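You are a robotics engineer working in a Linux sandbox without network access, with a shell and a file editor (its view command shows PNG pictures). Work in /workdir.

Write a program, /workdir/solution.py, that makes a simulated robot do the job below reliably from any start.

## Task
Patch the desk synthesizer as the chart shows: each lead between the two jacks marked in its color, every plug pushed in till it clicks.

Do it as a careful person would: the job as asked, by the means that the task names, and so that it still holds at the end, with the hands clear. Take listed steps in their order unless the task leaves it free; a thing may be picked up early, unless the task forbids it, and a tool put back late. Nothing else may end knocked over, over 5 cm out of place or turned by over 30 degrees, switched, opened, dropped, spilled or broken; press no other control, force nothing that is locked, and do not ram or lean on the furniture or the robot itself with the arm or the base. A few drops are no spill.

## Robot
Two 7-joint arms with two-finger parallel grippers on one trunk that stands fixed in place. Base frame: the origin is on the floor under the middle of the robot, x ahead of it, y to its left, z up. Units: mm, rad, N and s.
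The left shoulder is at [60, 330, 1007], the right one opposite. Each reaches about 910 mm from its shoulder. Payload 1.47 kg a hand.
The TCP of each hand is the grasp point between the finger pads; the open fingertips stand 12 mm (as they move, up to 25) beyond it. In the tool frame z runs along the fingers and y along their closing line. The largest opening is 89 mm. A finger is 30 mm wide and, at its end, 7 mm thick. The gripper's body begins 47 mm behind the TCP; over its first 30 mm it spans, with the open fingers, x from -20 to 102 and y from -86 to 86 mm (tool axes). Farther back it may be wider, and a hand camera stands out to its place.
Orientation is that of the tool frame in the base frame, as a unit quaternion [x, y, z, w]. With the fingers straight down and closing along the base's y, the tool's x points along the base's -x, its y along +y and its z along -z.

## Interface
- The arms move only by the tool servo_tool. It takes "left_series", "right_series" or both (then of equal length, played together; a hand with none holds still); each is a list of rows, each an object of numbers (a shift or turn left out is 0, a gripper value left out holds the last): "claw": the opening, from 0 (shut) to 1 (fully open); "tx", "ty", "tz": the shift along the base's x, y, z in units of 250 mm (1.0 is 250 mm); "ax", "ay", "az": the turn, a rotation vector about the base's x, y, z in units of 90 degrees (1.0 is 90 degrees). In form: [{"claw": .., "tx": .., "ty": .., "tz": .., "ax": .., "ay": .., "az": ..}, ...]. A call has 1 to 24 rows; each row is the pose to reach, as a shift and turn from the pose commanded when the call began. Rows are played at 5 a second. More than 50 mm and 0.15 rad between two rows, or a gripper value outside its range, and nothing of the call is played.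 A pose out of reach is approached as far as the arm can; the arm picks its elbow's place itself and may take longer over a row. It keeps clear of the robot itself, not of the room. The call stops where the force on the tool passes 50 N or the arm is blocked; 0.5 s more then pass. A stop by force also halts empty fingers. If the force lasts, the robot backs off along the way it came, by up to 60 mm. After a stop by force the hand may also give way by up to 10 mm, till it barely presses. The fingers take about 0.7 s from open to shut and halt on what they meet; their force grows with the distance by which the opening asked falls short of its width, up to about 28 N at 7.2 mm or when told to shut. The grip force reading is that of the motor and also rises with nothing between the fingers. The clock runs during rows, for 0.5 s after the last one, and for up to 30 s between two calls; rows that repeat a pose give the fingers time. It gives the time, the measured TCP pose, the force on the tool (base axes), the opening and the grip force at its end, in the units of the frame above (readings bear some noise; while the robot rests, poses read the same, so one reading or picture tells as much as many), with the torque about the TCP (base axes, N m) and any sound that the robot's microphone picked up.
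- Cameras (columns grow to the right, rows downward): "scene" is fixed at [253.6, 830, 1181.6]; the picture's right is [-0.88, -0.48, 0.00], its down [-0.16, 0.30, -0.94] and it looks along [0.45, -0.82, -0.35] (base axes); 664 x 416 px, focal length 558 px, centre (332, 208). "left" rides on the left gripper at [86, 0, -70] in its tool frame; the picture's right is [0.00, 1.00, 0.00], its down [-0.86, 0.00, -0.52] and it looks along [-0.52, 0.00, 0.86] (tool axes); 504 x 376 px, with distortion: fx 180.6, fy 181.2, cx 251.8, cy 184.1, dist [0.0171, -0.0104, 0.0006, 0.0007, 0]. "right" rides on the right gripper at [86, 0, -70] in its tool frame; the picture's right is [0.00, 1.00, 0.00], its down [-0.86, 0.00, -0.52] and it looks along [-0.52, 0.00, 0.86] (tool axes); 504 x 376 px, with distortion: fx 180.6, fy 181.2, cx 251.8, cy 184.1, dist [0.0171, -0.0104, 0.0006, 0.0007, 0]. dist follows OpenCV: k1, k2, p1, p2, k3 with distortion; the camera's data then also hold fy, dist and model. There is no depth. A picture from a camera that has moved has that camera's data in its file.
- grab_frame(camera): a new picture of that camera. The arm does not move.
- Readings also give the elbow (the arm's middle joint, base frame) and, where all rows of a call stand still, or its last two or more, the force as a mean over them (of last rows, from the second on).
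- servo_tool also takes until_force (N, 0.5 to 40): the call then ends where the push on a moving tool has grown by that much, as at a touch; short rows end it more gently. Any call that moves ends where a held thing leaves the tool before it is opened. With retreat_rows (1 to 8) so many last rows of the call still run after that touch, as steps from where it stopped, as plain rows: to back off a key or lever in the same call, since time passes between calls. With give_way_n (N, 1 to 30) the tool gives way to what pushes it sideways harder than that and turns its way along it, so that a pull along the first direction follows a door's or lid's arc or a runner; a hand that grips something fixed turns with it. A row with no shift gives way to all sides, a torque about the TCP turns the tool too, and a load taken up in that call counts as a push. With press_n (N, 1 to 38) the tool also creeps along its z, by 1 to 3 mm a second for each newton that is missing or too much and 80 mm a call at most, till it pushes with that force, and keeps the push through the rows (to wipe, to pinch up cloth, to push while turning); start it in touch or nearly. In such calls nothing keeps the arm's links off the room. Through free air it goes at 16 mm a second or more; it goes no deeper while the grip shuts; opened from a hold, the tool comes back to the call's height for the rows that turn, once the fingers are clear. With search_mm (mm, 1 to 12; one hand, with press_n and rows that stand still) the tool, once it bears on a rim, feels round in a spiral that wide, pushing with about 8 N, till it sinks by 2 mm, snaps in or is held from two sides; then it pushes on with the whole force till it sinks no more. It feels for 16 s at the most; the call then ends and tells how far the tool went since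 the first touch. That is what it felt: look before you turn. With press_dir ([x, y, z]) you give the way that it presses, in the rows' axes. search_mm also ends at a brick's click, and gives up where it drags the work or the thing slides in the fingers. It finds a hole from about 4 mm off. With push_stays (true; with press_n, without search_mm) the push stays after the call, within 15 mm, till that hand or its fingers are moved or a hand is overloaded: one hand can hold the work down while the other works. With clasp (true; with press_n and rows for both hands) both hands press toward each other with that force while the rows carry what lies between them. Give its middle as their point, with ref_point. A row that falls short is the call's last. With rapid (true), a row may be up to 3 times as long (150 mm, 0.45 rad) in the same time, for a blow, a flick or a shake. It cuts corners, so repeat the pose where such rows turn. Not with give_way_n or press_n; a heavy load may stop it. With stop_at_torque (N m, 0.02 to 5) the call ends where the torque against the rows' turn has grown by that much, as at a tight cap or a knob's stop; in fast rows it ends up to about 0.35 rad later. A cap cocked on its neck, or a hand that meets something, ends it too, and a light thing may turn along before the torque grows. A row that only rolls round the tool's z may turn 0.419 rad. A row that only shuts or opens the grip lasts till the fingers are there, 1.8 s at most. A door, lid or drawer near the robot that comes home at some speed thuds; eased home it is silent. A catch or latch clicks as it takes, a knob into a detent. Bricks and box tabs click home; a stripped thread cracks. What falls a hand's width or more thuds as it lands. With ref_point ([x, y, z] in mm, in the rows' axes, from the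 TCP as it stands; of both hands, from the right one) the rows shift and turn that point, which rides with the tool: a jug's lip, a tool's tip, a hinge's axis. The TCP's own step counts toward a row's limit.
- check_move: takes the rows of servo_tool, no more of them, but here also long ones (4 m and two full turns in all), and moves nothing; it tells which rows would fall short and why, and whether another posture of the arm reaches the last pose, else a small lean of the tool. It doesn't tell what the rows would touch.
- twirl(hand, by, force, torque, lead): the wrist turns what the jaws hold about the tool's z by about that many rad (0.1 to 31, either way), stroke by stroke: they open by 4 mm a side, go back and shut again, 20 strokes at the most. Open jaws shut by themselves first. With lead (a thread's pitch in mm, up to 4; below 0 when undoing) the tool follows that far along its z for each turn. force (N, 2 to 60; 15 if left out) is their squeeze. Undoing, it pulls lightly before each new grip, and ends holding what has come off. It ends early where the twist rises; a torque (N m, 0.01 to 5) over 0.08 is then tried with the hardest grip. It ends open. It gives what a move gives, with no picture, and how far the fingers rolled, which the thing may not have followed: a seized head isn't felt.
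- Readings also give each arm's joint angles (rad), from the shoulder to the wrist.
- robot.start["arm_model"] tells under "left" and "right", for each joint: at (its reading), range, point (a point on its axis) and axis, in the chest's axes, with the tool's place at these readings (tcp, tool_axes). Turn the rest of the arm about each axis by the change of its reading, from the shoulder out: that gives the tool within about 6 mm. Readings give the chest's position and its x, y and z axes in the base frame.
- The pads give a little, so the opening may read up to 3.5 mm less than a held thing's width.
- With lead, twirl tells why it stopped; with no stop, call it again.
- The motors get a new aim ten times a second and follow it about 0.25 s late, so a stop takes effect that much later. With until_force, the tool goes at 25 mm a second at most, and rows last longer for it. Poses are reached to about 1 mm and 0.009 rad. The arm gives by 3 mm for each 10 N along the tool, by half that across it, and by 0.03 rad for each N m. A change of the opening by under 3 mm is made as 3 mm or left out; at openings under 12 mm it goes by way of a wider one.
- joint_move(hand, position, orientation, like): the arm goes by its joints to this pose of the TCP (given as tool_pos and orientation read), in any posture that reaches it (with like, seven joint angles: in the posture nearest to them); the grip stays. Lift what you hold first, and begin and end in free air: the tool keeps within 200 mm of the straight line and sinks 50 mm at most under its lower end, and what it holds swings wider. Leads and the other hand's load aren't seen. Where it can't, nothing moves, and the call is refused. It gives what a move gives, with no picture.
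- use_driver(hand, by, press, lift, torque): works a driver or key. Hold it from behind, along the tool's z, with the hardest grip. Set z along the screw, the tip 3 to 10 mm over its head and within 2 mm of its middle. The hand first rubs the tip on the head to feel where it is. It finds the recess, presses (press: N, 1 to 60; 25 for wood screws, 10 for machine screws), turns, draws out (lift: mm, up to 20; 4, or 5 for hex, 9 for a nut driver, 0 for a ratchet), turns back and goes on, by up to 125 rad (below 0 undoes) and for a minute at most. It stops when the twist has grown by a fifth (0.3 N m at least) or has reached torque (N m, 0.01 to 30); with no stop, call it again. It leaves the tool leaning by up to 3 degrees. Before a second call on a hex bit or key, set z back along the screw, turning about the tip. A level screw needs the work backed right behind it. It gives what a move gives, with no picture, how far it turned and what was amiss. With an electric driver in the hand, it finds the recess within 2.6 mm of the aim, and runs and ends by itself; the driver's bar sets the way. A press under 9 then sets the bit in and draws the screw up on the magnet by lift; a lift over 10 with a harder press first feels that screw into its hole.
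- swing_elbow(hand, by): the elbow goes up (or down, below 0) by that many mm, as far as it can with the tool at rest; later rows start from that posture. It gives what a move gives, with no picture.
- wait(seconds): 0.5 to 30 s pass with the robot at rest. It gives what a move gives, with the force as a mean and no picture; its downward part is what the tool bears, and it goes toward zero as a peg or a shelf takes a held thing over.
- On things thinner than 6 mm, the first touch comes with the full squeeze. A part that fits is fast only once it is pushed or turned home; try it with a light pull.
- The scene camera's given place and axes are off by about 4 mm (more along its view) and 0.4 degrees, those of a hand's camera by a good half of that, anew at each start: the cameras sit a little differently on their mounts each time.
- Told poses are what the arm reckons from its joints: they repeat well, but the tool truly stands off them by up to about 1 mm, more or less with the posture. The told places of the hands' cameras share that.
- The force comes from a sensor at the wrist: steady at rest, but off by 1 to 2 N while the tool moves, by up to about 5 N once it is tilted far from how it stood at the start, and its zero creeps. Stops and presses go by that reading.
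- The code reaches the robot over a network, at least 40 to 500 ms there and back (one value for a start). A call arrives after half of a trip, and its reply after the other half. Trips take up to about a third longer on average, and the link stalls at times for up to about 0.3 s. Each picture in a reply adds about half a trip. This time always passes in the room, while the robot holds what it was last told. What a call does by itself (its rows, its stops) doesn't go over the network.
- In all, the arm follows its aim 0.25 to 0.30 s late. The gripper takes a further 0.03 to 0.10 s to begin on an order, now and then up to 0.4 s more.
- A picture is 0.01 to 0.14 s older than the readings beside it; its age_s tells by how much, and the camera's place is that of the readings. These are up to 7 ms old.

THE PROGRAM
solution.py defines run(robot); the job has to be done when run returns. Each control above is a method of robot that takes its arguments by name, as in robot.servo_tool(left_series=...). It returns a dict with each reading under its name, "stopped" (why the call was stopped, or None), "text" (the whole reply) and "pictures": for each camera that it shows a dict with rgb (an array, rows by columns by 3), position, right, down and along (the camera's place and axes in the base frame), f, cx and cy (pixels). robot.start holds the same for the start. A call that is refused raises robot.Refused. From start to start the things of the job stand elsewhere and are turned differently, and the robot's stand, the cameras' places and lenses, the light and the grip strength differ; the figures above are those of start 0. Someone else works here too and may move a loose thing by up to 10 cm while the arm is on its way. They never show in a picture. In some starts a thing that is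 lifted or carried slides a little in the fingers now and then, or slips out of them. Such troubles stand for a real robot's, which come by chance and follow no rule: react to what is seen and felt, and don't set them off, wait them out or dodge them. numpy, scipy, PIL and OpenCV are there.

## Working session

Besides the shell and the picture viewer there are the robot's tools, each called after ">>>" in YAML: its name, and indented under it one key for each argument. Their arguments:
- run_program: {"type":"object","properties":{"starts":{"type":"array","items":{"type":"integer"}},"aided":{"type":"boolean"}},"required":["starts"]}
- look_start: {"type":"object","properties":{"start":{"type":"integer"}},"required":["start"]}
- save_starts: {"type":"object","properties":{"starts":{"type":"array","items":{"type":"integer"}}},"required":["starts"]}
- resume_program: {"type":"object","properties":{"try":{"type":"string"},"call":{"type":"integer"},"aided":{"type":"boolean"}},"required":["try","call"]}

Start 0 reads:
time: 0.0
left_tool_pos: [403.2, 228.0, 1067.8]
left_orientation: [-0.001, 1.0, 0.0, 0.0]
left_contact_force: [0.0, 0.0, 0.0]
left_moment: [0.0, 0.0, 0.0]
left_opening: 88.9
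left_gripper_force: 0.1
left_joint angles: [1.138, -0.546, -0.644, 2.14, -0.319, 1.461, -2.538]
left_elbow: [39.9, 449.1, 1279.1]
right_tool_pos: [358.4, -597.6, 1042.9]
right_orientation: [0.0, 1.0, 0.0, 0.001]
right_contact_force: [0.0, 0.0, 0.0]
right_moment: [0.0, 0.0, 0.0]
right_opening: 88.9
right_gripper_force: 0.0
right_joint angles: [-0.901, -0.269, 0.148, 2.098, 0.042, 1.309, 2.374]
right_elbow: [49.0, -303.1, 1303.1]
chest position: [-0.0, 0.0, 1007.0]
chest axes: [[1.0, 0.0004, 0.0], [-0.0004, 1.0, 0.0], [0.0, 0.0, 1.0]]
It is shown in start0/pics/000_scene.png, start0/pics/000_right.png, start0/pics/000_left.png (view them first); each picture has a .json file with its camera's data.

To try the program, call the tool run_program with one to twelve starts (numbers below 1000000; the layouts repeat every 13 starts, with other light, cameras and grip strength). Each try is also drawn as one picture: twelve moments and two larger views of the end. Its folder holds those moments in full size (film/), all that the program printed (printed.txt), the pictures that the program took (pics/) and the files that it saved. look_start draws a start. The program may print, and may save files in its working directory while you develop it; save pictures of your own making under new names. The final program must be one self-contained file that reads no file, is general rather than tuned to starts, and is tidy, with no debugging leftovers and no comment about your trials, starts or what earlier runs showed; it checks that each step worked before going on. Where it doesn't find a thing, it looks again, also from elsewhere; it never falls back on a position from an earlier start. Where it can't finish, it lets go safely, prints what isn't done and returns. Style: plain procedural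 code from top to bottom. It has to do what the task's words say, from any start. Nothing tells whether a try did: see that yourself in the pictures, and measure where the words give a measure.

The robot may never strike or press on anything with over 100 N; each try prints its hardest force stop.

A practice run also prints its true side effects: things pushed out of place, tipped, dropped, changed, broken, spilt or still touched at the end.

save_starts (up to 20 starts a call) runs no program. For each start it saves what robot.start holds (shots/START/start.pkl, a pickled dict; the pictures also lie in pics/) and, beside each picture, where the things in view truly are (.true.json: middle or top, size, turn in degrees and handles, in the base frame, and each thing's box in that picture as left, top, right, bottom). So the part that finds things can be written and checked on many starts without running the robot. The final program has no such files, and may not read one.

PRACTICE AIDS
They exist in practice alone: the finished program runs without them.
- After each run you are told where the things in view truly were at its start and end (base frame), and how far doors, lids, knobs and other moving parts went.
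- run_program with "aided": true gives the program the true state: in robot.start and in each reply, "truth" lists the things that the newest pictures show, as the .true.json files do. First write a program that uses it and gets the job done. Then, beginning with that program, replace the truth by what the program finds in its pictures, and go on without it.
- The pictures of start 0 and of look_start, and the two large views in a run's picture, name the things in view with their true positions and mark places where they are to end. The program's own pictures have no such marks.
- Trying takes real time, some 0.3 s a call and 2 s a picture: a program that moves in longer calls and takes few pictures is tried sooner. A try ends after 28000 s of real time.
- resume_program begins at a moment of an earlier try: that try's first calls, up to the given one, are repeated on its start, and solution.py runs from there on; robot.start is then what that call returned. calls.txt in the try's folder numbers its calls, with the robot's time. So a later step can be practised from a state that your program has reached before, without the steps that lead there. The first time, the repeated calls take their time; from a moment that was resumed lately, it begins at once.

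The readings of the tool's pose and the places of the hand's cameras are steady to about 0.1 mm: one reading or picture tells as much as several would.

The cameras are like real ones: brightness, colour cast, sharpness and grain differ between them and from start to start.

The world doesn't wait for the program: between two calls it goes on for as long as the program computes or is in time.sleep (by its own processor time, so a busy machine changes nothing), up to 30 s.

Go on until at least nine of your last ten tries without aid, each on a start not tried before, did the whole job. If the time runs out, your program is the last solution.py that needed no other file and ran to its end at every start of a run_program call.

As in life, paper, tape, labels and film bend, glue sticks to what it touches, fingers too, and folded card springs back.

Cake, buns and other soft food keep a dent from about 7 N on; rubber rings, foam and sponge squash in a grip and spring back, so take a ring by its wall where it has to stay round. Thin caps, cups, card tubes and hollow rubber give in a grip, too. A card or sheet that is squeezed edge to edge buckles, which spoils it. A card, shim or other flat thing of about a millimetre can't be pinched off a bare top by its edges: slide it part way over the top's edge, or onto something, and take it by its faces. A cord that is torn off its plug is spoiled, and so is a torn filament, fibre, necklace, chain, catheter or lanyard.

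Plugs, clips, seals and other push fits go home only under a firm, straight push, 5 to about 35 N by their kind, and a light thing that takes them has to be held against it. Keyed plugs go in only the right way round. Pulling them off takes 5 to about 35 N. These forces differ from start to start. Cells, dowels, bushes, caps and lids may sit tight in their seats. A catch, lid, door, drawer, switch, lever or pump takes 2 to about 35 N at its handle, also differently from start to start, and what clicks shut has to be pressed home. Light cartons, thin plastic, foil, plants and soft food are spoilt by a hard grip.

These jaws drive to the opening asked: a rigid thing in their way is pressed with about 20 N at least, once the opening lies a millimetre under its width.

```bash
cd /workdir; ls -laR . | head -50; cat start0/pics/*.json; nproc; free -g
```

```text
.:
total 16
drwxr-xr-x  4 agent agent 4096 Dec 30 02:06 .
drwxr-xr-x 22 root  root  4096 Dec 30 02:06 ..
drwxr-xr-x  2 agent agent 4096 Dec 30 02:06 pics
drwxr-xr-x  3 agent agent 4096 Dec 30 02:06 start0

./pics:
total 8
drwxr-xr-x 2 agent agent 4096 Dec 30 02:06 .
drwxr-xr-x 4 agent agent 4096 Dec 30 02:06 ..

./start0:
total 12
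drwxr-xr-x 3 agent agent 4096 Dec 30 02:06 .
drwxr-xr-x 4 agent agent 4096 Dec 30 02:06 ..
drwxr-xr-x 2 agent agent 4096 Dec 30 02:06 pics

./start0/pics:
total 968
drwxr-xr-x 2 agent agent   4096 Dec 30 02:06 .
drwxr-xr-x 3 agent agent   4096 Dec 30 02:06 ..
-rw-r--r-- 1 agent agent    271 Jan  1  1970 000_left.json
-rw-r--r-- 1 agent agent 266912 Jan  1  1970 000_left.png
-rw-r--r-- 1 agent agent    272 Jan  1  1970 000_right.json
-rw-r--r-- 1 agent agent 229954 Jan  1  1970 000_right.png
-rw-r--r-- 1 agent agent    197 Jan  1  1970 000_scene.json
-rw-r--r-- 1 agent agent 464278 Jan  1  1970 000_scene.png
{"position": [317.3, 227.8, 1138.2], "right": [-0.0004, 1.0, 0.0007], "down": [0.8557, 0.0001, 0.5174], "along": [0.5174, 0.0008, -0.8557], "f": 180.6, "cx": 251.8, "cy": 184.1, "fy": 181.2, "dist": [0.0171, -0.0104, 0.0006, 0.0007, 0], "model": "radial", "age_s": 0.053}{"position": [272.3, -597.5, 1113.0], "right": [0.0003, 1.0, 0.0006], "down": [0.8555, -0.0006, 0.5179], "along": [0.5179, 0.0003, -0.8555], "f": 180.6, "cx": 251.8, "cy": 184.1, "fy": 181.2, "dist": [0.0171, -0.0104, 0.0006, 0.0007, 0], "model": "radial", "age_s": 0.049}{"position": [253.6, 830.0, 1181.6], "right": [-0.8791, -0.4767, 0.0], "down": [-0.1647, 0.3037, -0.9384], "along": [0.4473, -0.8249, -0.3455], "f": 558.1, "cx": 332.0, "cy": 208.0, "age_s": 0.038}2
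               total        used        free      shared  buff/cache   available
Mem:               3           0           3           0           0           3
Swap:              0           0           0
```

View /workdir/start0/pics/000_scene.png

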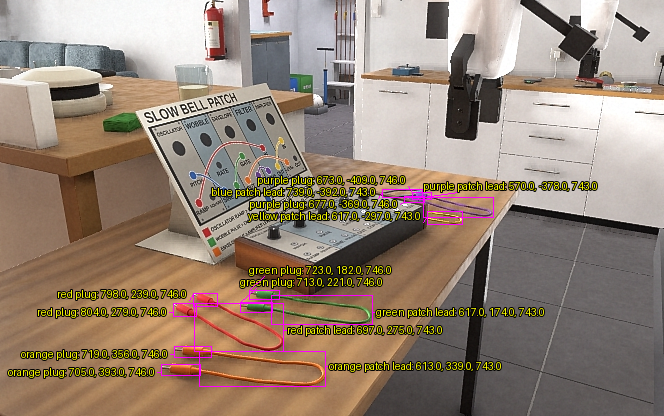

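View /workdir/start0/pics/000_right.png

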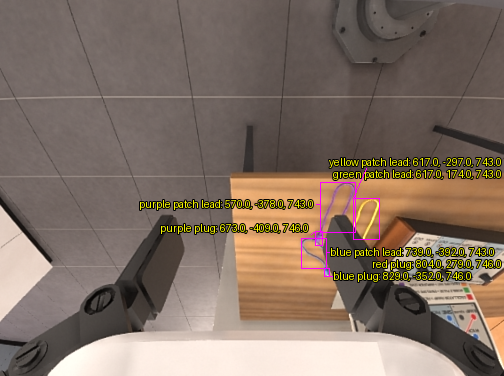

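View /workdir/start0/pics/000_left.png

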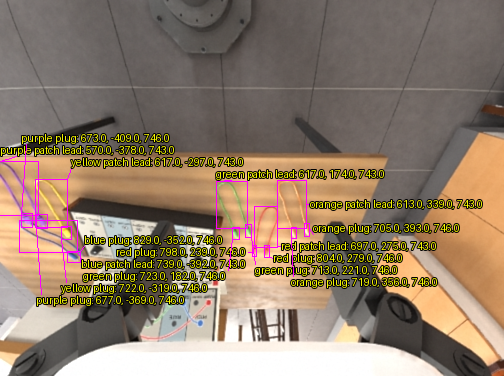

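>>> save_starts:
  starts: [0,1,2,3,4,5,6,7,8,9,10,11,12]

```text
shots/0: start.pkl, pics/000_scene.true.json, pics/000_right.true.json, pics/000_left.true.json
shots/1: start.pkl, pics/000_scene.true.json, pics/000_right.true.json, pics/000_left.true.json
shots/2: start.pkl, pics/000_scene.true.json, pics/000_right.true.json, pics/000_left.true.json
shots/3: start.pkl, pics/000_scene.true.json, pics/000_right.true.json, pics/000_left.true.json
shots/4: start.pkl, pics/000_scene.true.json, pics/000_right.true.json, pics/000_left.true.json
shots/5: start.pkl, pics/000_scene.true.json, pics/000_right.true.json, pics/000_left.true.json
shots/6: start.pkl, pics/000_scene.true.json, pics/000_right.true.json, pics/000_left.true.json
shots/7: start.pkl, pics/000_scene.true.json, pics/000_right.true.json, pics/000_left.true.json
shots/8: start.pkl, pics/000_scene.true.json, pics/000_right.true.json, pics/000_left.true.json
shots/9: start.pkl, pics/000_scene.true.json, pics/000_right.true.json, pics/000_left.true.json
shots/10: start.pkl, pics/000_scene.true.json, pics/000_right.true.json, pics/000_left.true.json
shots/11: start.pkl, pics/000_scene.true.json, pics/000_right.true.json, pics/000_left.true.json
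shots/12: start.pkl, pics/000_scene.true.json, pics/000_right.true.json, pics/000_left.true.json
```

```bash
cd /workdir; ls -R shots/0; cat shots/0/pics/000_scene.true.json; echo; python3 -c "
import pickle
d=pickle.load(open('shots/0/start.pkl','rb'))
for k,v in d.items():
    if k=='pictures':
        for c,p in v.items(): print(c,{a:(b.shape if a=='rgb' else b) for a,b in p.items()})
    else: print(k,v)
"; python3 -c "import cv2,scipy,numpy,sys;print(cv2.__version__,scipy.__version__,numpy.__version__,sys.version)"; pip list 2>/dev/null
```

```text
shots/0:
pics
start.pkl

shots/0/pics:
000_left.json
000_left.png
000_left.true.json
000_right.json
000_right.png
000_right.true.json
000_scene.json
000_scene.png
000_scene.true.json
{"time_s": 0.0, "things": [{"name": "red patch lead", "centre": [697.0, 275.0, 743.0], "corners": [[629.0, 274.0, 742.0], [775.0, 243.0, 746.0], [781.0, 282.0, 746.0], [634.0, 298.0, 742.0]], "top_z": 746.0, "box": [194, 303, 283, 351]}, {"name": "red plug", "centre": [804.0, 279.0, 746.0], "size": [12.0, 12.0, 51.0], "yaw": -99.0, "tilt": 90, "foot_top_z": [740.0, 752.0], "box": [173, 303, 196, 316]}, {"name": "red plug", "centre": [798.0, 239.0, 746.0], "size": [12.0, 12.0, 51.0], "yaw": -99.0, "tilt": 90, "foot_top_z": [740.0, 752.0], "box": [193, 293, 217, 306]}, {"name": "blue patch lead", "centre": [739.0, -392.0, 743.0], "corners": [[681.0, -434.0, 742.0], [701.0, -450.0, 742.0], [807.0, -360.0, 746.0], [793.0, -322.0, 746.0]], "top_z": 746.0, "box": [382, 189, 422, 197]}, {"name": "blue plug", "centre": [829.0, -352.0, 746.0], "size": [12.0, 12.0, 51.0], "yaw": -70.0, "tilt": 90, "foot_top_z": [740.0, 752.0]}, {"name": "green patch lead", "centre": [617.0, 174.0, 743.0], "corners": [[550.0, 171.0, 742.0], [561.0, 142.0, 742.0], [700.0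, 176.0, 746.0], [690.0, 215.0, 746.0]], "top_z": 746.0, "box": [271, 295, 372, 324]}, {"name": "green plug", "centre": [713.0, 221.0, 746.0], "size": [12.0, 12.0, 51.0], "yaw": -75.0, "tilt": 90, "foot_top_z": [740.0, 752.0], "box": [240, 302, 272, 312]}, {"name": "green plug", "centre": [723.0, 182.0, 746.0], "size": [12.0, 12.0, 51.0], "yaw": -75.0, "tilt": 90, "foot_top_z": [740.0, 752.0], "box": [249, 290, 279, 299]}, {"name": "yellow patch lead", "centre": [617.0, -297.0, 743.0], "corners": [[548.0, -283.0, 742.0], [548.0, -313.0, 742.0], [699.0, -319.0, 746.0], [700.0, -279.0, 746.0]], "top_z": 746.0, "box": [427, 211, 462, 224]}, {"name": "yellow plug", "centre": [722.0, -319.0, 746.0], "size": [12.0, 12.0, 51.0], "yaw": -91.0, "tilt": 90, "foot_top_z": [740.0, 752.0]}, {"name": "orange patch lead", "centre": [613.0, 339.0, 743.0], "corners": [[543.0, 327.0, 742.0], [554.0, 300.0, 742.0], [696.0, 348.0, 746.0], [683.0, 385.0, 746.0]], "top_z": 746.0, "box": [199, 351, 325, 386]}, {"name": "orange plug", "centre": [705.0, 393.0, 746.0], "size": [12.0, 12.0, 51.0], "yaw": -70.0, "tilt": 90, "foot_top_z": [740.0, 752.0], "box": [161, 364, 200, 375]}, {"name": "orange plug", "centre": [719.0, 356.0, 746.0], "size": [12.0, 12.0, 51.0], "yaw": -70.0, "tilt": 90, "foot_top_z": [740.0, 752.0], "box": [174, 346, 211, 357]}, {"name": "purple patch lead", "centre": [570.0, -378.0, 743.0], "corners": [[500.0, -388.0, 742.0], [649.0, -406.0, 746.0], [654.0, -366.0, 746.0], [502.0, -358.0, 742.0]], "top_z": 746.0, "box": [423, 197, 493, 217]}, {"name": "purple plug", "centre": [677.0, -369.0, 746.0], "size": [12.0, 12.0, 51.0], "yaw": -96.0, "tilt": 90, "foot_top_z": [740.0, 752.0], "box": [404, 196, 424, 202]}, {"name": "purple plug", "centre": [673.0, -409.0, 746.0], "size":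 [12.0, 12.0, 51.0], "yaw": -96.0, "tilt": 90, "foot_top_z": [740.0, 752.0], "box": [412, 192, 431, 199]}]}
stopped None
text time: 0.0
left_tool_pos: [403.2, 228.0, 1067.8]
left_orientation: [-0.001, 1.0, 0.0, 0.0]
left_contact_force: [0.0, 0.0, 0.0]
left_moment: [0.0, 0.0, 0.0]
left_opening: 88.9
left_gripper_force: 0.1
left_joint angles: [1.138, -0.546, -0.644, 2.14, -0.319, 1.461, -2.538]
left_elbow: [39.9, 449.1, 1279.1]
right_tool_pos: [358.4, -597.6, 1042.9]
right_orientation: [0.0, 1.0, 0.0, 0.001]
right_contact_force: [0.0, 0.0, 0.0]
right_moment: [0.0, 0.0, 0.0]
right_opening: 88.9
right_gripper_force: 0.0
right_joint angles: [-0.901, -0.269, 0.148, 2.098, 0.042, 1.309, 2.374]
right_elbow: [49.0, -303.1, 1303.1]
chest position: [-0.0, 0.0, 1007.0]
chest axes: [[1.0, 0.0004, 0.0], [-0.0004, 1.0, 0.0], [0.0, 0.0, 1.0]]
time 0.0
left_tool_pos [403.2, 228.0, 1067.8]
left_orientation [-0.001, 1.0, 0.0, 0.0]
left_contact_force [0.0, 0.0, 0.0]
left_moment [0.0, 0.0, 0.0]
left_opening 88.9
left_gripper_force 0.1
left_joint angles [1.138, -0.546, -0.644, 2.14, -0.319, 1.461, -2.538]
left_elbow [39.9, 449.1, 1279.1]
right_tool_pos [358.4, -597.6, 1042.9]
right_orientation [0.0, 1.0, 0.0, 0.001]
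right_contact_force [0.0, 0.0, 0.0]
right_moment [0.0, 0.0, 0.0]
right_opening 88.9
right_gripper_force 0.0
right_joint angles [-0.901, -0.269, 0.148, 2.098, 0.042, 1.309, 2.374]
right_elbow [49.0, -303.1, 1303.1]
chest position [-0.0, 0.0, 1007.0]
chest axes [[1.0, 0.0004, 0.0], [-0.0004, 1.0, 0.0], [0.0, 0.0, 1.0]]
scene {'position': array([ 253.6,  830. , 1181.6]), 'right': array([-0.8791, -0.4767,  0.    ]), 'down': array([-0.1647,  0.3037, -0.9384]), 'along': array([ 0.4473, -0.8249, -0.3455]), 'f': 558.1, 'cx': 332.0, 'cy': 208.0, 'age_s': 0.038, 'rgb': (416, 664, 3)}
right {'position': array([ 272.3, -597.5, 1113. ]), 'right': array([3.e-04, 1.e+00, 6.e-04]), 'down': array([ 8.555e-01, -6.000e-04,  5.179e-01]), 'along': array([ 5.179e-01,  3.000e-04, -8.555e-01]), 'f': 180.6, 'cx': 251.8, 'cy': 184.1, 'fy': 181.2, 'dist': array([ 0.0171, -0.0104,  0.0006,  0.0007,  0.    ]), 'model': 'radial', 'age_s': 0.049, 'rgb': (376, 504, 3)}
left {'position': array([ 317.3,  227.8, 1138.2]), 'right': array([-4.e-04,  1.e+00,  7.e-04]), 'down': array([8.557e-01, 1.000e-04, 5.174e-01]), 'along': array([ 5.174e-01,  8.000e-04, -8.557e-01]), 'f': 180.6, 'cx': 251.8, 'cy': 184.1, 'fy': 181.2, 'dist': array([ 0.0171, -0.0104,  0.0006,  0.0007,  0.    ]), 'model': 'radial', 'age_s': 0.053, 'rgb': (376, 504, 3)}
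arm_model {'left': {'at': [1.13726, -0.54629, -0.64403, 2.13942, -0.3194, 1.46014, -2.53736], 'range': [[-3.05433, 3.05433], [-2.02458, 2.05949], [-3.05433, 3.05433], [-0.05236, 3.15905], [-3.05433, 3.05433], [-1.65806, 3.10669], [-3.05433, 3.05433]], 'point': [[60.0, 330.0, 0.0], [60.0, 330.0, 0.0], [-3.9, 468.1, 250.4], [39.7, 448.8, 272.2], [340.5, 271.1, 307.6], [340.5, 271.1, 307.6], [403.2, 228.0, 210.6]], 'axis': [[0.0, 0.0, -1.0], [0.9075, 0.4201, 0.0], [0.2182, -0.4714, -0.8545], [0.5102, 0.8015, -0.3119], [-0.8185, 0.5638, 0.1101], [0.5673, 0.8235, 0.0001], [-0.0004, 0.0001, 1.0]], 'slides': [False, False, False, False, False, False, False], 'tcp': [403.2, 228.0, 60.8], 'tool_axes': [[-1.0, -0.0009, -0.0004], [-0.0009, 1.0, -0.0001], [0.0004, -0.0001, -1.0]]}, 'right': {'at': [-0.90094, -0.26896, 0.1487, 2.09876, 0.04102, 1.3083, 2.37347], 'range': [[-3.05433, 3.05433], [-2.02458, 2.05949], [-3.05433, 3.05433], [-0.05236, 3.15905], [-3.05433, 3.05433], [-1.65806, 3.10669], [-3.05433, 3.05433]], 'point': [[60.0, -330.0, 0.0], [60.0, -330.0, 0.0], [11.7, -269.0, 282.5], [48.8, -303.4, 296.3], [303.4, -544.9, 282.5], [303.4, -544.9, 282.5], [358.1, -597.7, 185.6]], 'axis': [[0.0, 0.0, 1.0], [0.7839, 0.6209, 0.0], [-0.165, 0.2083, 0.964], [0.6866, 0.726, -0.0394], [0.6948, -0.6711, -0.2586], [0.6948, 0.7192, 0.0003], [0.0009, -0.0004, -1.0]], 'slides': [False, False, False, False, False, False, False], 'tcp': [358.3, -597.8, 35.8], 'tool_axes': [[-1.0, 0.0, -0.0009], [0.0, 1.0, -0.0004], [0.0009, -0.0004, -1.0]]}}
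4.12.0 1.16.1 2.3.5 3.13.15 (main, Aug  5 2026, 12:25:43) [GCC 15.3.0]
```

```bash
cd /workdir; mkdir -p v; python3 -c "
import cv2,numpy as np
ims=[cv2.imread(f'shots/{i}/pics/000_scene.png') for i in range(13)]
print([im.shape for im in ims])
def grid(ims,c):
    h=max(i.shape[0] for i in ims);w=max(i.shape[1] for i in ims)
    r=(len(ims)+c-1)//c
    G=np.zeros((r*h,c*w,3),np.uint8)
    for k,i in enumerate(ims): G[k//c*h:k//c*h+i.shape[0],k%c*w:k%c*w+i.shape[1]]=i
    return G
cv2.imwrite('v/a.png',grid(ims[:6],2));cv2.imwrite('v/b.png',grid(ims[6:],2))
"
```

```text
[(416, 664, 3), (416, 664, 3), (416, 664, 3), (416, 664, 3), (416, 664, 3), (416, 664, 3), (416, 664, 3), (416, 664, 3), (416, 664, 3), (416, 664, 3), (416, 664, 3), (416, 664, 3), (416, 664, 3)]
```

View /workdir/v/a.png

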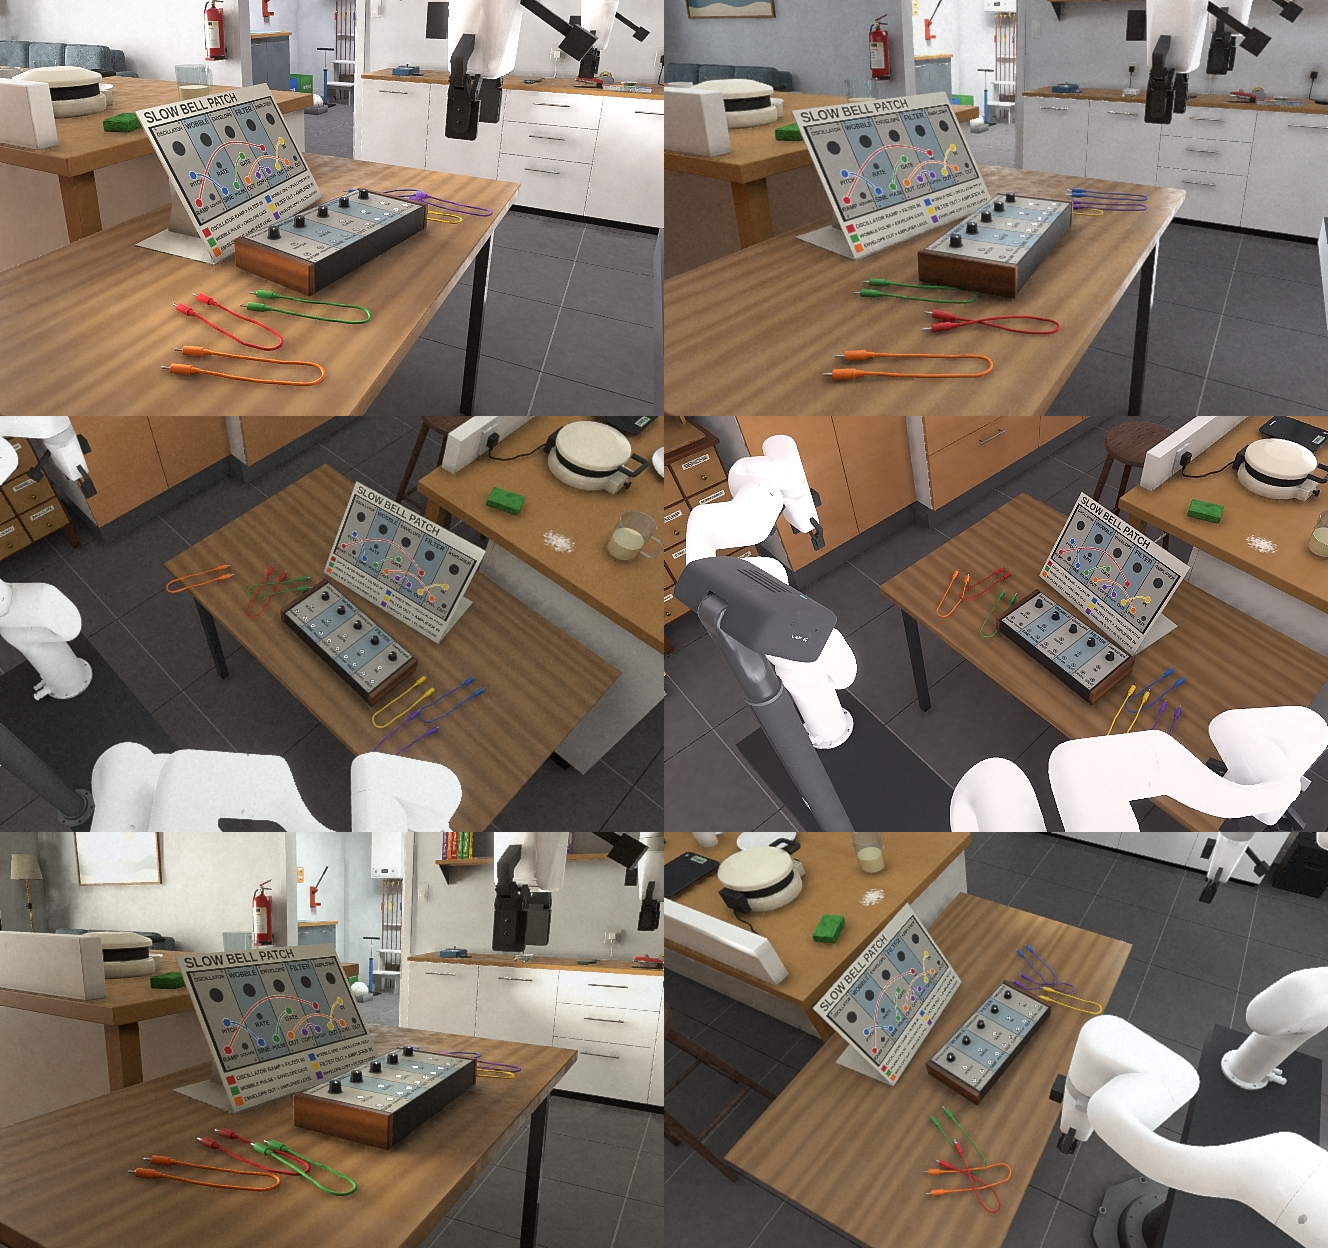

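View /workdir/v/b.png

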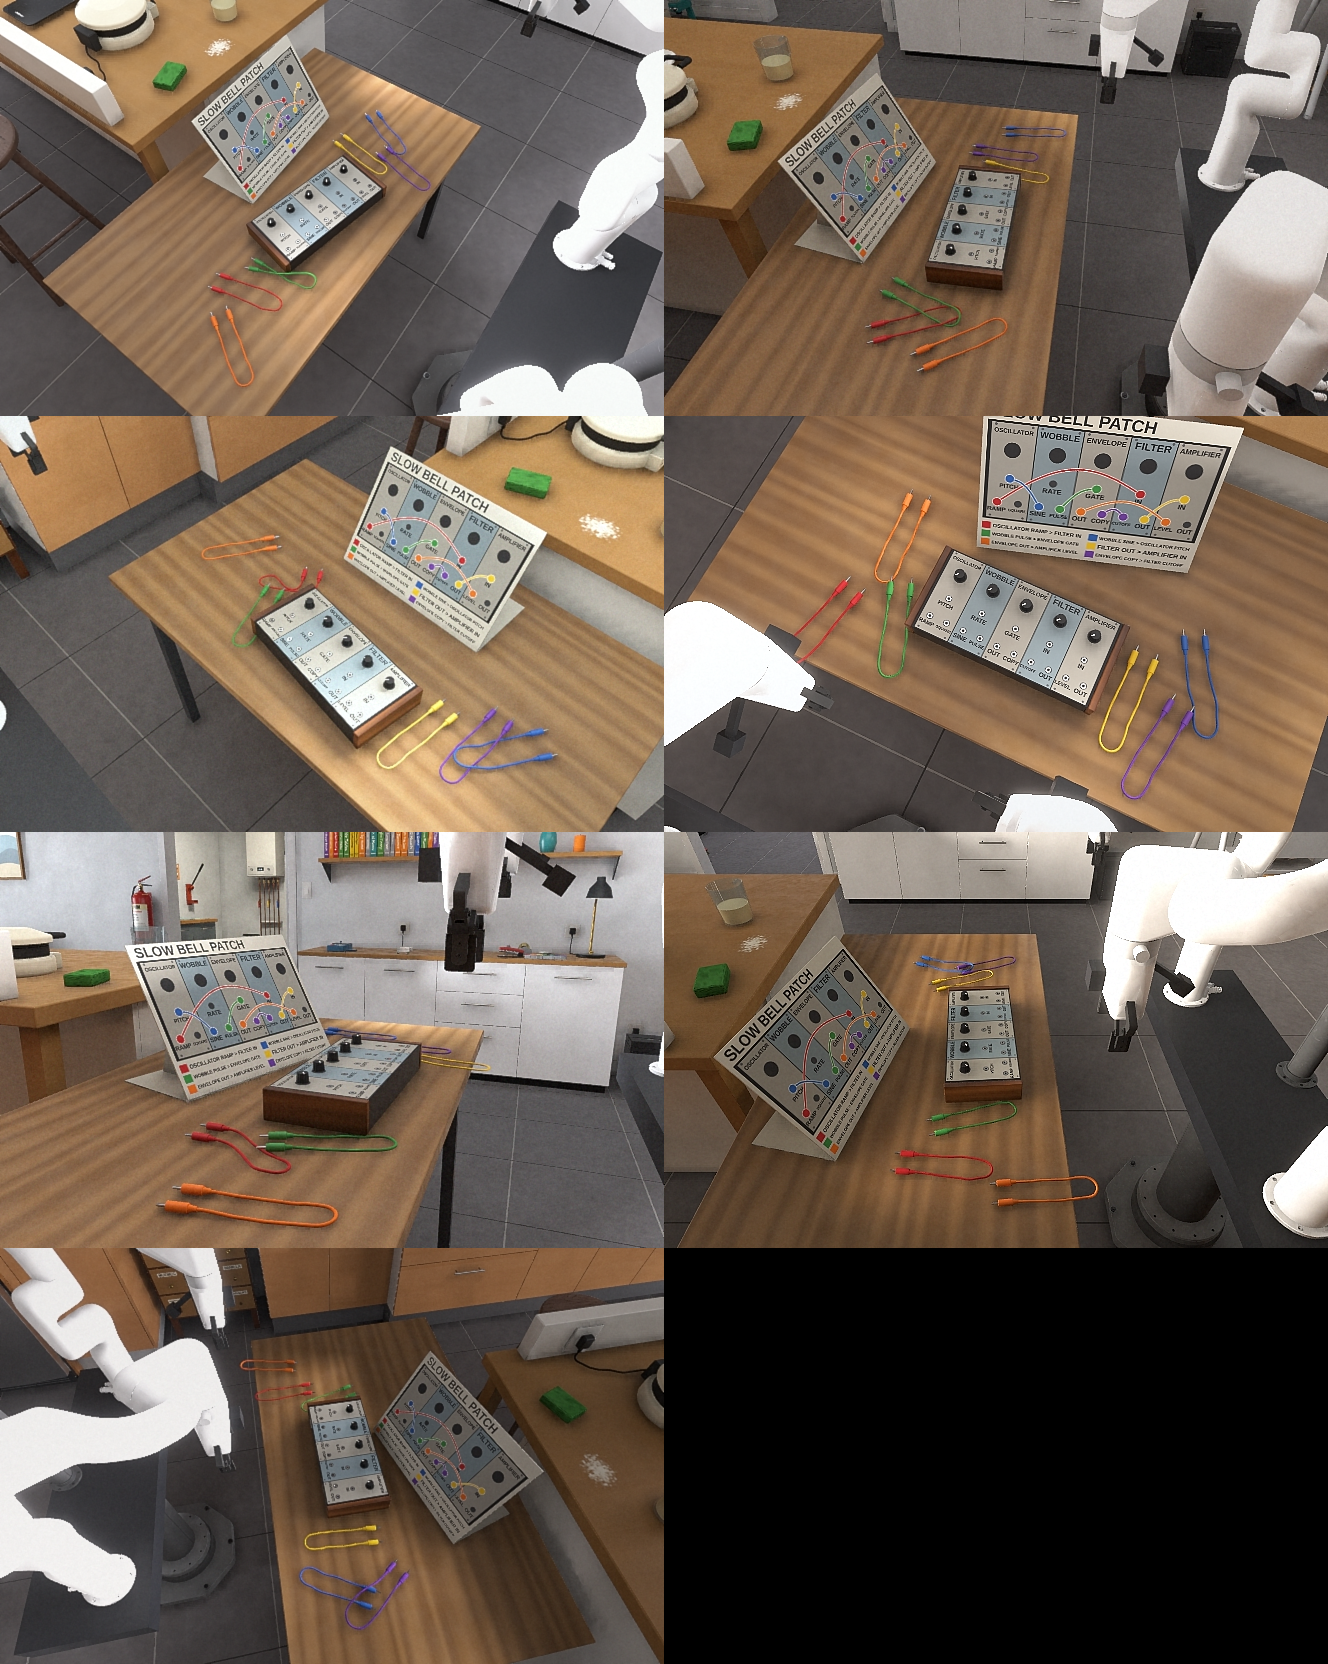

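```bash
cd /workdir; python3 -c "
import cv2,numpy as np
im=cv2.imread('shots/9/pics/000_scene.png')
cv2.imwrite('v/a.png',cv2.resize(im[0:310,230:600],None,fx=4,fy=4,interpolation=cv2.INTER_CUBIC))
"
python3 -c "
import json,pickle
for s in range(13):
    T={}
    for c in ['scene','left','right']:
        for t in json.load(open(f'shots/{s}/pics/000_{c}.true.json'))['things']:
            T[(t['name'],tuple(t.get('centre',[])))]=t
    d=pickle.load(open(f'shots/{s}/start.pkl','rb'))
    print('start',s,d['left_tool_pos'],d['right_tool_pos'],d['chest position'],d['chest axes'][0],d['pictures']['scene']['position'],d['pictures']['scene']['f'],d['pictures']['left']['f'],d['pictures']['left']['rgb'].shape)
    for k in sorted(T):
        t=T[k]
        if 'lead' not in k[0]: print('   ',k,t.get('yaw'),t.get('tilt'),t.get('size') if 'plug' not in k[0] else '')
"
```

```text
start 0 [403.2, 228.0, 1067.8] [358.4, -597.6, 1042.9] [-0.0, 0.0, 1007.0] [1.0, 0.0004, 0.0] [ 253.6  830.  1181.6] 558.1 180.6 (376, 504, 3)
    ('blue plug', (829.0, -352.0, 746.0)) -70.0 90 
    ('green plug', (713.0, 221.0, 746.0)) -75.0 90 
    ('green plug', (723.0, 182.0, 746.0)) -75.0 90 
    ('orange plug', (705.0, 393.0, 746.0)) -70.0 90 
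    ('orange plug', (719.0, 356.0, 746.0)) -70.0 90 
    ('purple plug', (673.0, -409.0, 746.0)) -96.0 90 
    ('purple plug', (677.0, -369.0, 746.0)) -96.0 90 
    ('red plug', (798.0, 239.0, 746.0)) -99.0 90 
    ('red plug', (804.0, 279.0, 746.0)) -99.0 90 
    ('yellow plug', (722.0, -319.0, 746.0)) -91.0 90 
start 1 [412.9, 209.3, 1054.5] [384.3, -75.6, 1093.7] [0.1, 0.0, 1007.1] [1.0, 0.0004, 0.0] [ 278.1  928.3 1149.6] 540.0 180.6 (376, 504, 3)
    ('blue plug', (719.0, -345.0, 746.0)) -71.0 90 
    ('blue plug', (732.0, -383.0, 746.0)) -71.0 90 
    ('green plug', (829.0, 327.0, 746.0)) -70.0 90 
    ('green plug', (843.0, 290.0, 746.0)) -70.0 90 
    ('orange plug', (714.0, 509.0, 746.0)) -59.0 90 
    ('orange plug', (729.0, 471.0, 746.0)) -59.0 90 
    ('red plug', (670.0, 361.0, 746.0)) 132.0 90 
    ('red plug', (687.0, 333.0, 747.0)) 103.0 94 
    ('yellow plug', (796.0, -208.0, 746.0)) -85.0 90 
    ('yellow plug', (800.0, -248.0, 746.0)) -85.0 90 
start 2 [372.4, 580.7, 1081.3] [332.0, -623.9, 1066.0] [0.2, -0.1, 1007.2] [1.0, 0.0004, 0.0] [  48.6 -715.3 2106. ] 571.5 180.6 (376, 504, 3)
    ('blue plug', (839.0, -466.0, 746.0)) -101.0 90 
    ('blue plug', (846.0, -426.0, 746.0)) -101.0 90 
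    ('green plug', (736.0, 119.0, 746.0)) -123.0 89 
    ('green plug', (760.0, 149.0, 746.0)) -121.0 90 
    ('orange plug', (591.0, 318.0, 746.0)) -114.0 90 
    ('orange plug', (607.0, 355.0, 746.0)) -114.0 90 
    ('red plug', (705.0, 243.0, 746.0)) -63.0 88 
    ('red plug', (720.0, 201.0, 746.0)) -67.0 90 
    ('yellow plug', (743.0, -375.0, 746.0)) -95.0 90 
    ('yellow plug', (754.0, -335.0, 746.0)) -94.0 90 
start 3 [304.6, 646.8, 1055.8] [393.2, -551.9, 1065.3] [0.1, -0.1, 1007.1] [1.0, 0.0004, 0.0] [-200.4 -534.9 2032.1] 571.5 180.6 (376, 504, 3)
    ('blue plug', (813.0, -259.0, 746.0)) -100.0 90 
    ('blue plug', (820.0, -219.0, 746.0)) -100.0 90 
    ('green plug', (719.0, 331.0, 746.0)) -70.0 90 
    ('green plug', (733.0, 293.0, 746.0)) -70.0 90 
    ('orange plug', (687.0, 506.0, 746.0)) -63.0 90 
    ('orange plug', (695.0, 461.0, 747.0)) -55.0 87 
    ('red plug', (797.0, 378.0, 746.0)) -96.0 90 
    ('red plug', (797.0, 412.0, 746.0)) -97.0 90 
    ('yellow plug', (699.0, -177.0, 746.0)) -79.0 90 
    ('yellow plug', (708.0, -217.0, 746.0)) -76.0 88 
start 4 [412.0, 210.9, 1063.5] [357.7, -597.9, 1050.2] [-0.0, -0.0, 1006.9] [1.0, 0.0004, 0.0] [ 244.9  840.3 1102.6] 571.5 180.6 (376, 504, 3)
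    ('blue plug', (820.0, -410.0, 746.0)) -96.0 90 
    ('blue plug', (824.0, -370.0, 746.0)) -96.0 90 
    ('green plug', (747.0, 221.0, 746.0)) -98.0 90 
    ('green plug', (758.0, 241.0, 746.0)) -104.0 90 
    ('orange plug', (838.0, 387.0, 746.0)) -71.0 90 
    ('orange plug', (852.0, 349.0, 746.0)) -71.0 90 
    ('purple plug', (733.0, -363.0, 746.0)) -90.0 90 
    ('red plug', (839.0, 268.0, 746.0)) -97.0 90 
    ('red plug', (840.0, 227.0, 746.0)) -93.0 90 
    ('yellow plug', (732.0, -317.0, 746.0)) -79.0 90 
start 5 [430.2, 170.2, 1030.7] [338.6, -618.2, 1059.5] [-0.0, -0.1, 1007.0] [1.0, 0.0004, 0.0] [ 425.6  498.8 1724.2] 403.9 180.6 (376, 504, 3)
    ('blue plug', (798.0, -511.0, 746.0)) -121.0 90 
    ('blue plug', (819.0, -477.0, 746.0)) -121.0 90 
    ('green plug', (740.0, 153.0, 746.0)) -114.0 90 
    ('green plug', (760.0, 188.0, 746.0)) -116.0 90 
    ('orange plug', (663.0, 339.0, 746.0)) -58.0 90 
    ('orange plug', (695.0, 301.0, 746.0)) -63.0 90 
    ('red plug', (671.0, 224.0, 746.0)) 53.0 89 
    ('red plug', (682.0, 273.0, 746.0)) 93.0 89 
    ('yellow plug', (667.0, -322.0, 746.0)) -85.0 90 
    ('yellow plug', (670.0, -362.0, 746.0)) -85.0 90 
start 6 [334.9, 621.2, 1095.2] [459.5, -657.6, 1106.3] [-0.2, -0.2, 1006.9] [1.0, 0.0004, 0.0] [ 246.3  557.8 1875.4] 461.7 180.6 (376, 504, 3)
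    ('blue plug', (782.0, -439.0, 746.0)) -119.0 90 
    ('blue plug', (801.0, -404.0, 746.0)) -119.0 90 
    ('green plug', (743.0, 243.0, 746.0)) 114.0 90 
    ('green plug', (746.0, 219.0, 746.0)) 96.0 90 
    ('orange plug', (708.0, 375.0, 746.0)) -118.0 90 
    ('orange plug', (727.0, 410.0, 746.0)) -118.0 90 
    ('red plug', (783.0, 345.0, 746.0)) -74.0 90 
    ('red plug', (792.0, 305.0, 746.0)) -74.0 90 
    ('yellow plug', (812.0, -290.0, 746.0)) -98.0 90 
    ('yellow plug', (818.0, -250.0, 746.0)) -98.0 90 
start 7 [339.4, 617.0, 1094.0] [422.0, -189.1, 1062.0] [0.0, 0.0, 1006.9] [1.0, 0.0004, 0.0] [ 484.9  896.3 1626.8] 503.0 180.6 (376, 504, 3)
    ('blue plug', (687.0, -428.0, 746.0)) -79.0 90 
    ('blue plug', (695.0, -467.0, 746.0)) -79.0 90 
    ('green plug', (835.0, 208.0, 746.0)) -112.0 90 
    ('green plug', (849.0, 247.0, 746.0)) -109.0 89 
    ('orange plug', (709.0, 401.0, 746.0)) -52.0 90 
    ('orange plug', (734.0, 370.0, 746.0)) -52.0 90 
    ('red plug', (826.0, 363.0, 746.0)) -61.0 90 
    ('red plug', (844.0, 328.0, 746.0)) -62.0 90 
    ('yellow plug', (720.0, -273.0, 746.0)) -98.0 90 
    ('yellow plug', (726.0, -234.0, 746.0)) -98.0 90 
start 8 [466.3, 648.6, 1019.8] [328.6, -627.4, 999.0] [-0.1, 0.0, 1007.0] [1.0, 0.0004, 0.0] [ 142.4 -608.7 1778.6] 571.5 180.6 (376, 504, 3)
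    ('blue plug', (804.0, -553.0, 746.0)) -125.0 90 
    ('blue plug', (840.0, -512.0, 746.0)) -123.0 90 
    ('green plug', (721.0, 174.0, 746.0)) -69.0 90 
    ('green plug', (735.0, 137.0, 746.0)) -69.0 90 
    ('orange plug', (833.0, 272.0, 746.0)) -124.0 90 
    ('orange plug', (855.0, 306.0, 746.0)) -124.0 90 
    ('red plug', (827.0, 146.0, 746.0)) -56.0 90 
    ('red plug', (849.0, 112.0, 746.0)) -56.0 90 
    ('yellow plug', (746.0, -369.0, 746.0)) -97.0 90 
    ('yellow plug', (751.0, -330.0, 746.0)) -97.0 90 
start 9 [430.4, 172.1, 1011.7] [411.0, -213.4, 1098.6] [-0.0, -0.1, 1007.2] [1.0, 0.0004, 0.0] [ 430.4 -146.8 1805.6] 571.5 180.6 (376, 504, 3)
    ('blue plug', (818.0, -359.0, 746.0)) -65.0 90 
    ('blue plug', (835.0, -395.0, 746.0)) -65.0 90 
    ('green plug', (677.0, 200.0, 746.0)) -70.0 90 
    ('green plug', (691.0, 162.0, 746.0)) -70.0 90 
    ('orange plug', (860.0, 256.0, 746.0)) -85.0 90 
    ('orange plug', (864.0, 216.0, 746.0)) -85.0 90 
    ('red plug', (631.0, 248.0, 746.0)) -103.0 90 
    ('red plug', (640.0, 287.0, 746.0)) -103.0 90 
    ('yellow plug', (749.0, -322.0, 746.0)) -91.0 90 
    ('yellow plug', (750.0, -282.0, 746.0)) -91.0 90 
start 10 [446.3, 279.0, 1023.4] [458.5, -658.2, 1103.3] [-0.0, -0.2, 1007.1] [1.0, 0.0004, 0.0] [ 365.2  938.5 1086.9] 553.0 180.6 (376, 504, 3)
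    ('blue plug', (864.0, -436.0, 746.0)) -89.0 90 
    ('blue plug', (864.0, -396.0, 746.0)) -89.0 90 
    ('green plug', (695.0, 281.0, 746.0)) -69.0 90 
    ('green plug', (709.0, 243.0, 746.0)) -69.0 90 
    ('orange plug', (732.0, 460.0, 746.0)) -82.0 90 
    ('orange plug', (738.0, 421.0, 746.0)) -82.0 90 
    ('red plug', (813.0, 246.0, 746.0)) -90.0 90 
    ('red plug', (813.0, 286.0, 746.0)) -90.0 90 
    ('yellow plug', (616.0, -268.0, 746.0)) -96.0 90 
    ('yellow plug', (621.0, -228.0, 746.0)) -96.0 90 
start 11 [431.0, 168.6, 1042.3] [328.6, -627.2, 1044.0] [0.1, -0.0, 1007.1] [1.0, 0.0004, 0.0] [ 622.6  725.6 1510.4] 433.2 180.6 (376, 504, 3)
    ('blue plug', (860.0, -527.0, 746.0)) -109.0 90 
    ('blue plug', (873.0, -489.0, 746.0)) -109.0 90 
    ('green plug', (744.0, 171.0, 746.0)) -73.0 90 
    ('green plug', (755.0, 132.0, 746.0)) -73.0 90 
    ('orange plug', (609.0, 328.0, 746.0)) -85.0 90 
    ('orange plug', (613.0, 288.0, 746.0)) -85.0 90 
    ('red plug', (808.0, 223.0, 746.0)) -95.0 90 
    ('red plug', (811.0, 263.0, 746.0)) -95.0 90 
    ('yellow plug', (792.0, -350.0, 746.0)) -62.0 90 
    ('yellow plug', (811.0, -385.0, 746.0)) -62.0 90 
start 12 [434.7, 160.3, 1051.0] [423.8, -185.8, 1012.4] [-0.1, -0.2, 1007.0] [1.0, 0.0004, 0.0] [ 564.3 -676.4 1689.6] 370.1 180.6 (376, 504, 3)
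    ('blue plug', (679.0, -519.0, 746.0)) -120.0 90 
    ('blue plug', (699.0, -484.0, 746.0)) -120.0 90 
    ('green plug', (787.0, 185.0, 746.0)) -77.0 90 
    ('green plug', (796.0, 146.0, 746.0)) -77.0 90 
    ('orange plug', (604.0, 307.0, 746.0)) -106.0 90 
    ('orange plug', (615.0, 345.0, 746.0)) -106.0 90 
    ('red plug', (651.0, 184.0, 746.0)) -91.0 90 
    ('red plug', (651.0, 224.0, 746.0)) -91.0 90 
    ('yellow plug', (736.0, -369.0, 746.0)) -96.0 90 
    ('yellow plug', (740.0, -329.0, 746.0)) -96.0 90 
```

View /workdir/v/a.png

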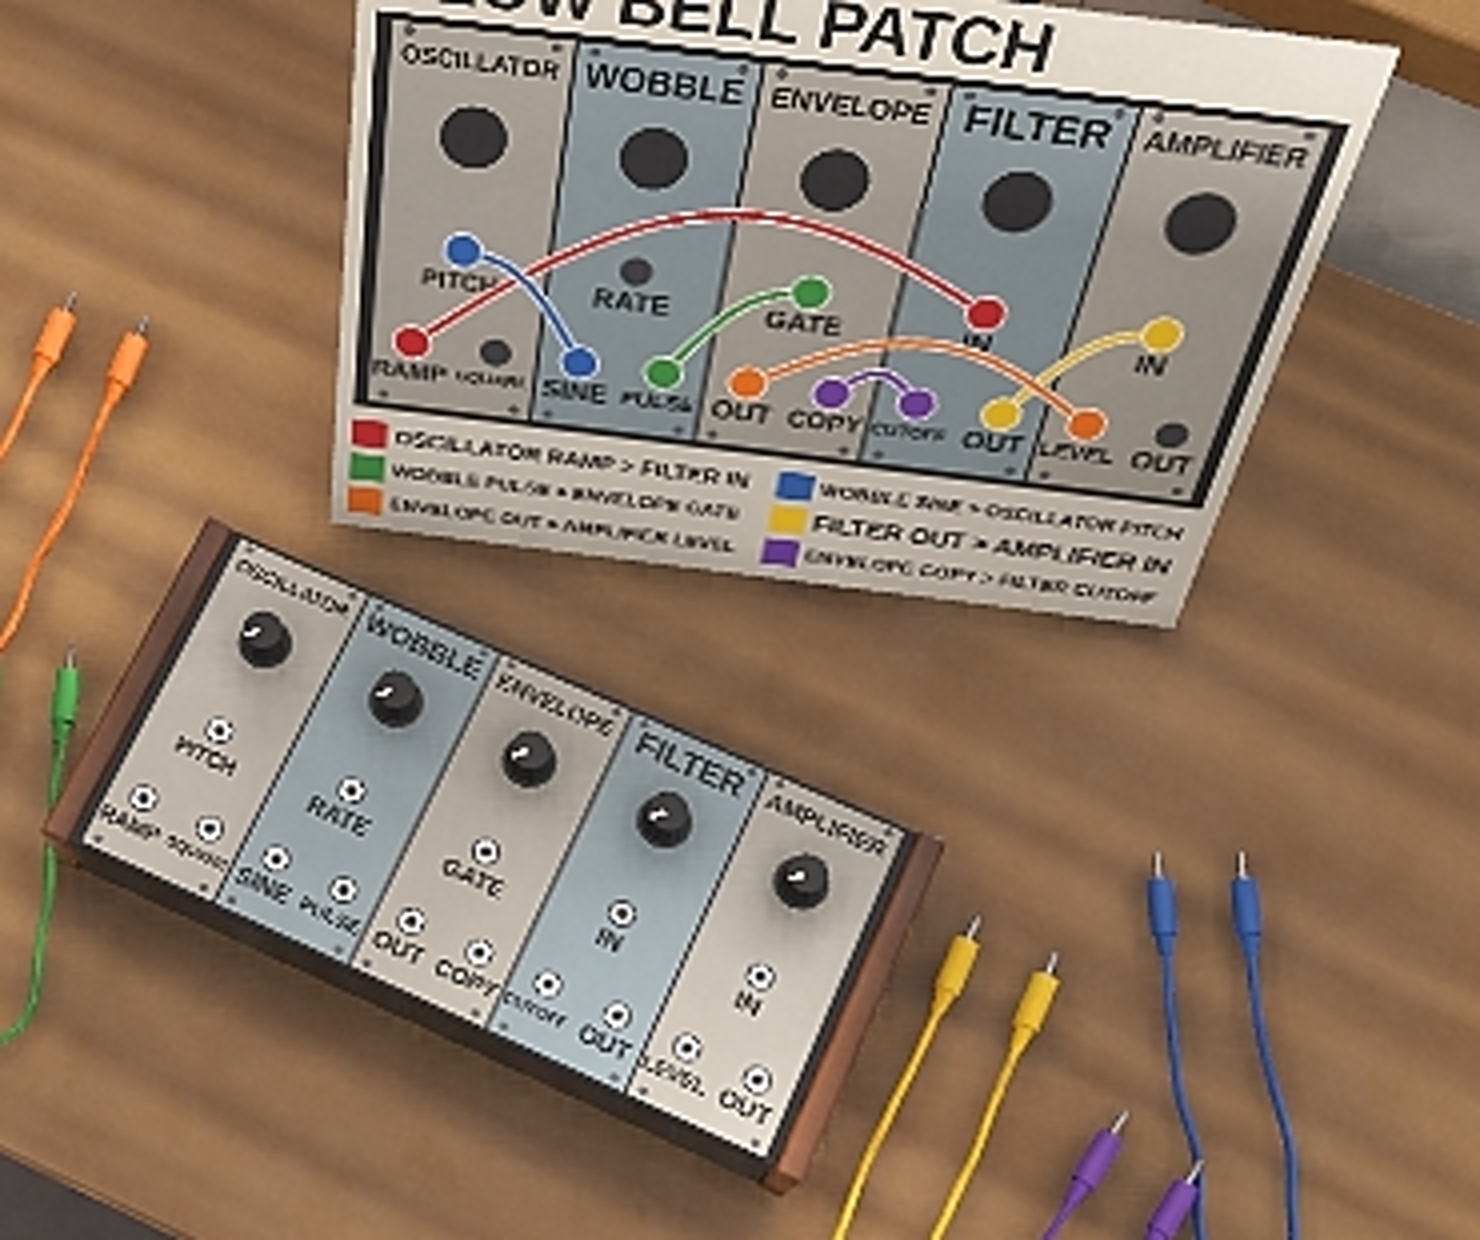

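```bash
cd /workdir; mkdir -p dev; cat > dev/base.py <<'EOF'
import time, pickle
import numpy as np, cv2
from scipy.spatial.transform import Rotation as Rot

def unit(v):
    v=np.asarray(v,float); return v/np.linalg.norm(v)
def frame(z,x):
    z=unit(z); x=np.asarray(x,float); x=unit(x-z*(x@z)); return np.column_stack([x,np.cross(z,x),z])
def tilted(az,tilt,cam_up=True):
    az=np.radians(az); t=np.radians(tilt); h=np.array([np.cos(az),np.sin(az),0])
    z=h*np.sin(t)+np.array([0,0,-np.cos(t)]); x=h*np.cos(t)+np.array([0,0,np.sin(t)])
    return frame(z,x if cam_up else -x)
class S: pass
def init(robot):
    S.robot=robot; S.r=robot.start; S.cmd={}; S.n=0
    for h in('left','right'): S.cmd[h]=pose(h)
def pose(h):
    return np.array(S.r[h+'_tool_pos'],float),Rot.from_quat(S.r[h+'_orientation']).as_matrix()
def show(h,tag=''):
    r=S.r
    print(tag,'t',r['time'],h,r[h+'_tool_pos'],'F',r[h+'_contact_force'],'M',r[h+'_moment'],'open',r[h+'_opening'],r[h+'_gripper_force'],'q',r[h+'_joint angles'],'stop',r['stopped'])
def rows_to(p0,R0,p,R,step=45,rstep=0.14,n=None):
    d=np.asarray(p,float)-p0; w=Rot.from_matrix(R@R0.T).as_rotvec()
    n=n or max(1,int(np.ceil(max(np.linalg.norm(d)/step,np.linalg.norm(w)/rstep))))
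    return [dict(zip(('tx','ty','tz','ax','ay','az'),map(float,np.r_[d*k/n/250,w*k/n/(np.pi/2)]))) for k in range(1,n+1)]
def move(h,p,R=None,claw=None,step=45,rstep=0.14,**kw):
    p0,R0=pose(h); R=R0 if R is None else R
    rows=rows_to(p0,R0,p,R,step,rstep)
    if len(rows)>24:
        k=24/len(rows)*0.9
        move(h,p0+(np.asarray(p)-p0)*k,Rot.from_rotvec(Rot.from_matrix(R@R0.T).as_rotvec()*k).as_matrix()@R0,claw,step,rstep,**kw)
        return move(h,p,R,claw,step,rstep,**kw)
    if claw is not None:
        for r in rows: r['claw']=claw
    S.r=S.robot.servo_tool(**{h+'_series':rows},**kw); return S.r
def grip(h,claw):
    S.r=S.robot.servo_tool(**{h+'_series':[{'claw':claw}]}); return S.r
def jmove(h,p,R,like=None):
    kw={} if like is None else {'like':list(map(float,like))}
    S.r=S.robot.joint_move(hand=h,position=list(map(float,p)),orientation=list(map(float,Rot.from_matrix(R).as_quat())),**kw); return S.r
def snap(c,tag=None):
    r=S.robot.grab_frame(camera=c); p=r['pictures'][c]
    if tag:
        pickle.dump(dict(pic=p,r={k:v for k,v in S.r.items() if k not in('pictures','arm_model')},truth=r.get('truth')),open(f'{tag}.pkl','wb'))
    return p
EOF
cat dev/base.py > solution.py; cat >> solution.py <<'EOF'
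def run(robot):
    init(robot)
    print(robot.start.get('truth'))
    t=time.time()
    jmove('left',[500,150,1000],tilted(-15,31)); show('left'); print(S.r['text']); print(S.r.keys(), time.time()-t)
    t=time.time()
    move('left',[620,0,950],tilted(-25,31)); show('left'); print(S.r['text']); print(S.r.keys(), S.r.get('pictures',{}).keys(), time.time()-t)
    t=time.time()
    r=robot.grab_frame(camera='left'); print(r.keys(), r['text'], time.time()-t)
    snap('left','a1')
    move('left',[620,-30,860],tilted(-25,31)); show('left'); snap('left','a2')
    move('left',[620,40,860],tilted(-25,31)); show('left'); snap('left','a3')
    move('left',[620,-110,860],tilted(-25,31)); show('left'); snap('left','a4')
    move('left',[700,-30,900],tilted(-10,75)); show('left'); snap('left','a5')
    move('left',[640,280,900],tilted(0,31)); show('left'); snap('left','a6')
    grip('left',0.14); show('left'); snap('left','a7'); snap('scene','a8')
    grip('left',0.0); show('left'); snap('left','a9')
EOF
```

```text
(no output)
```

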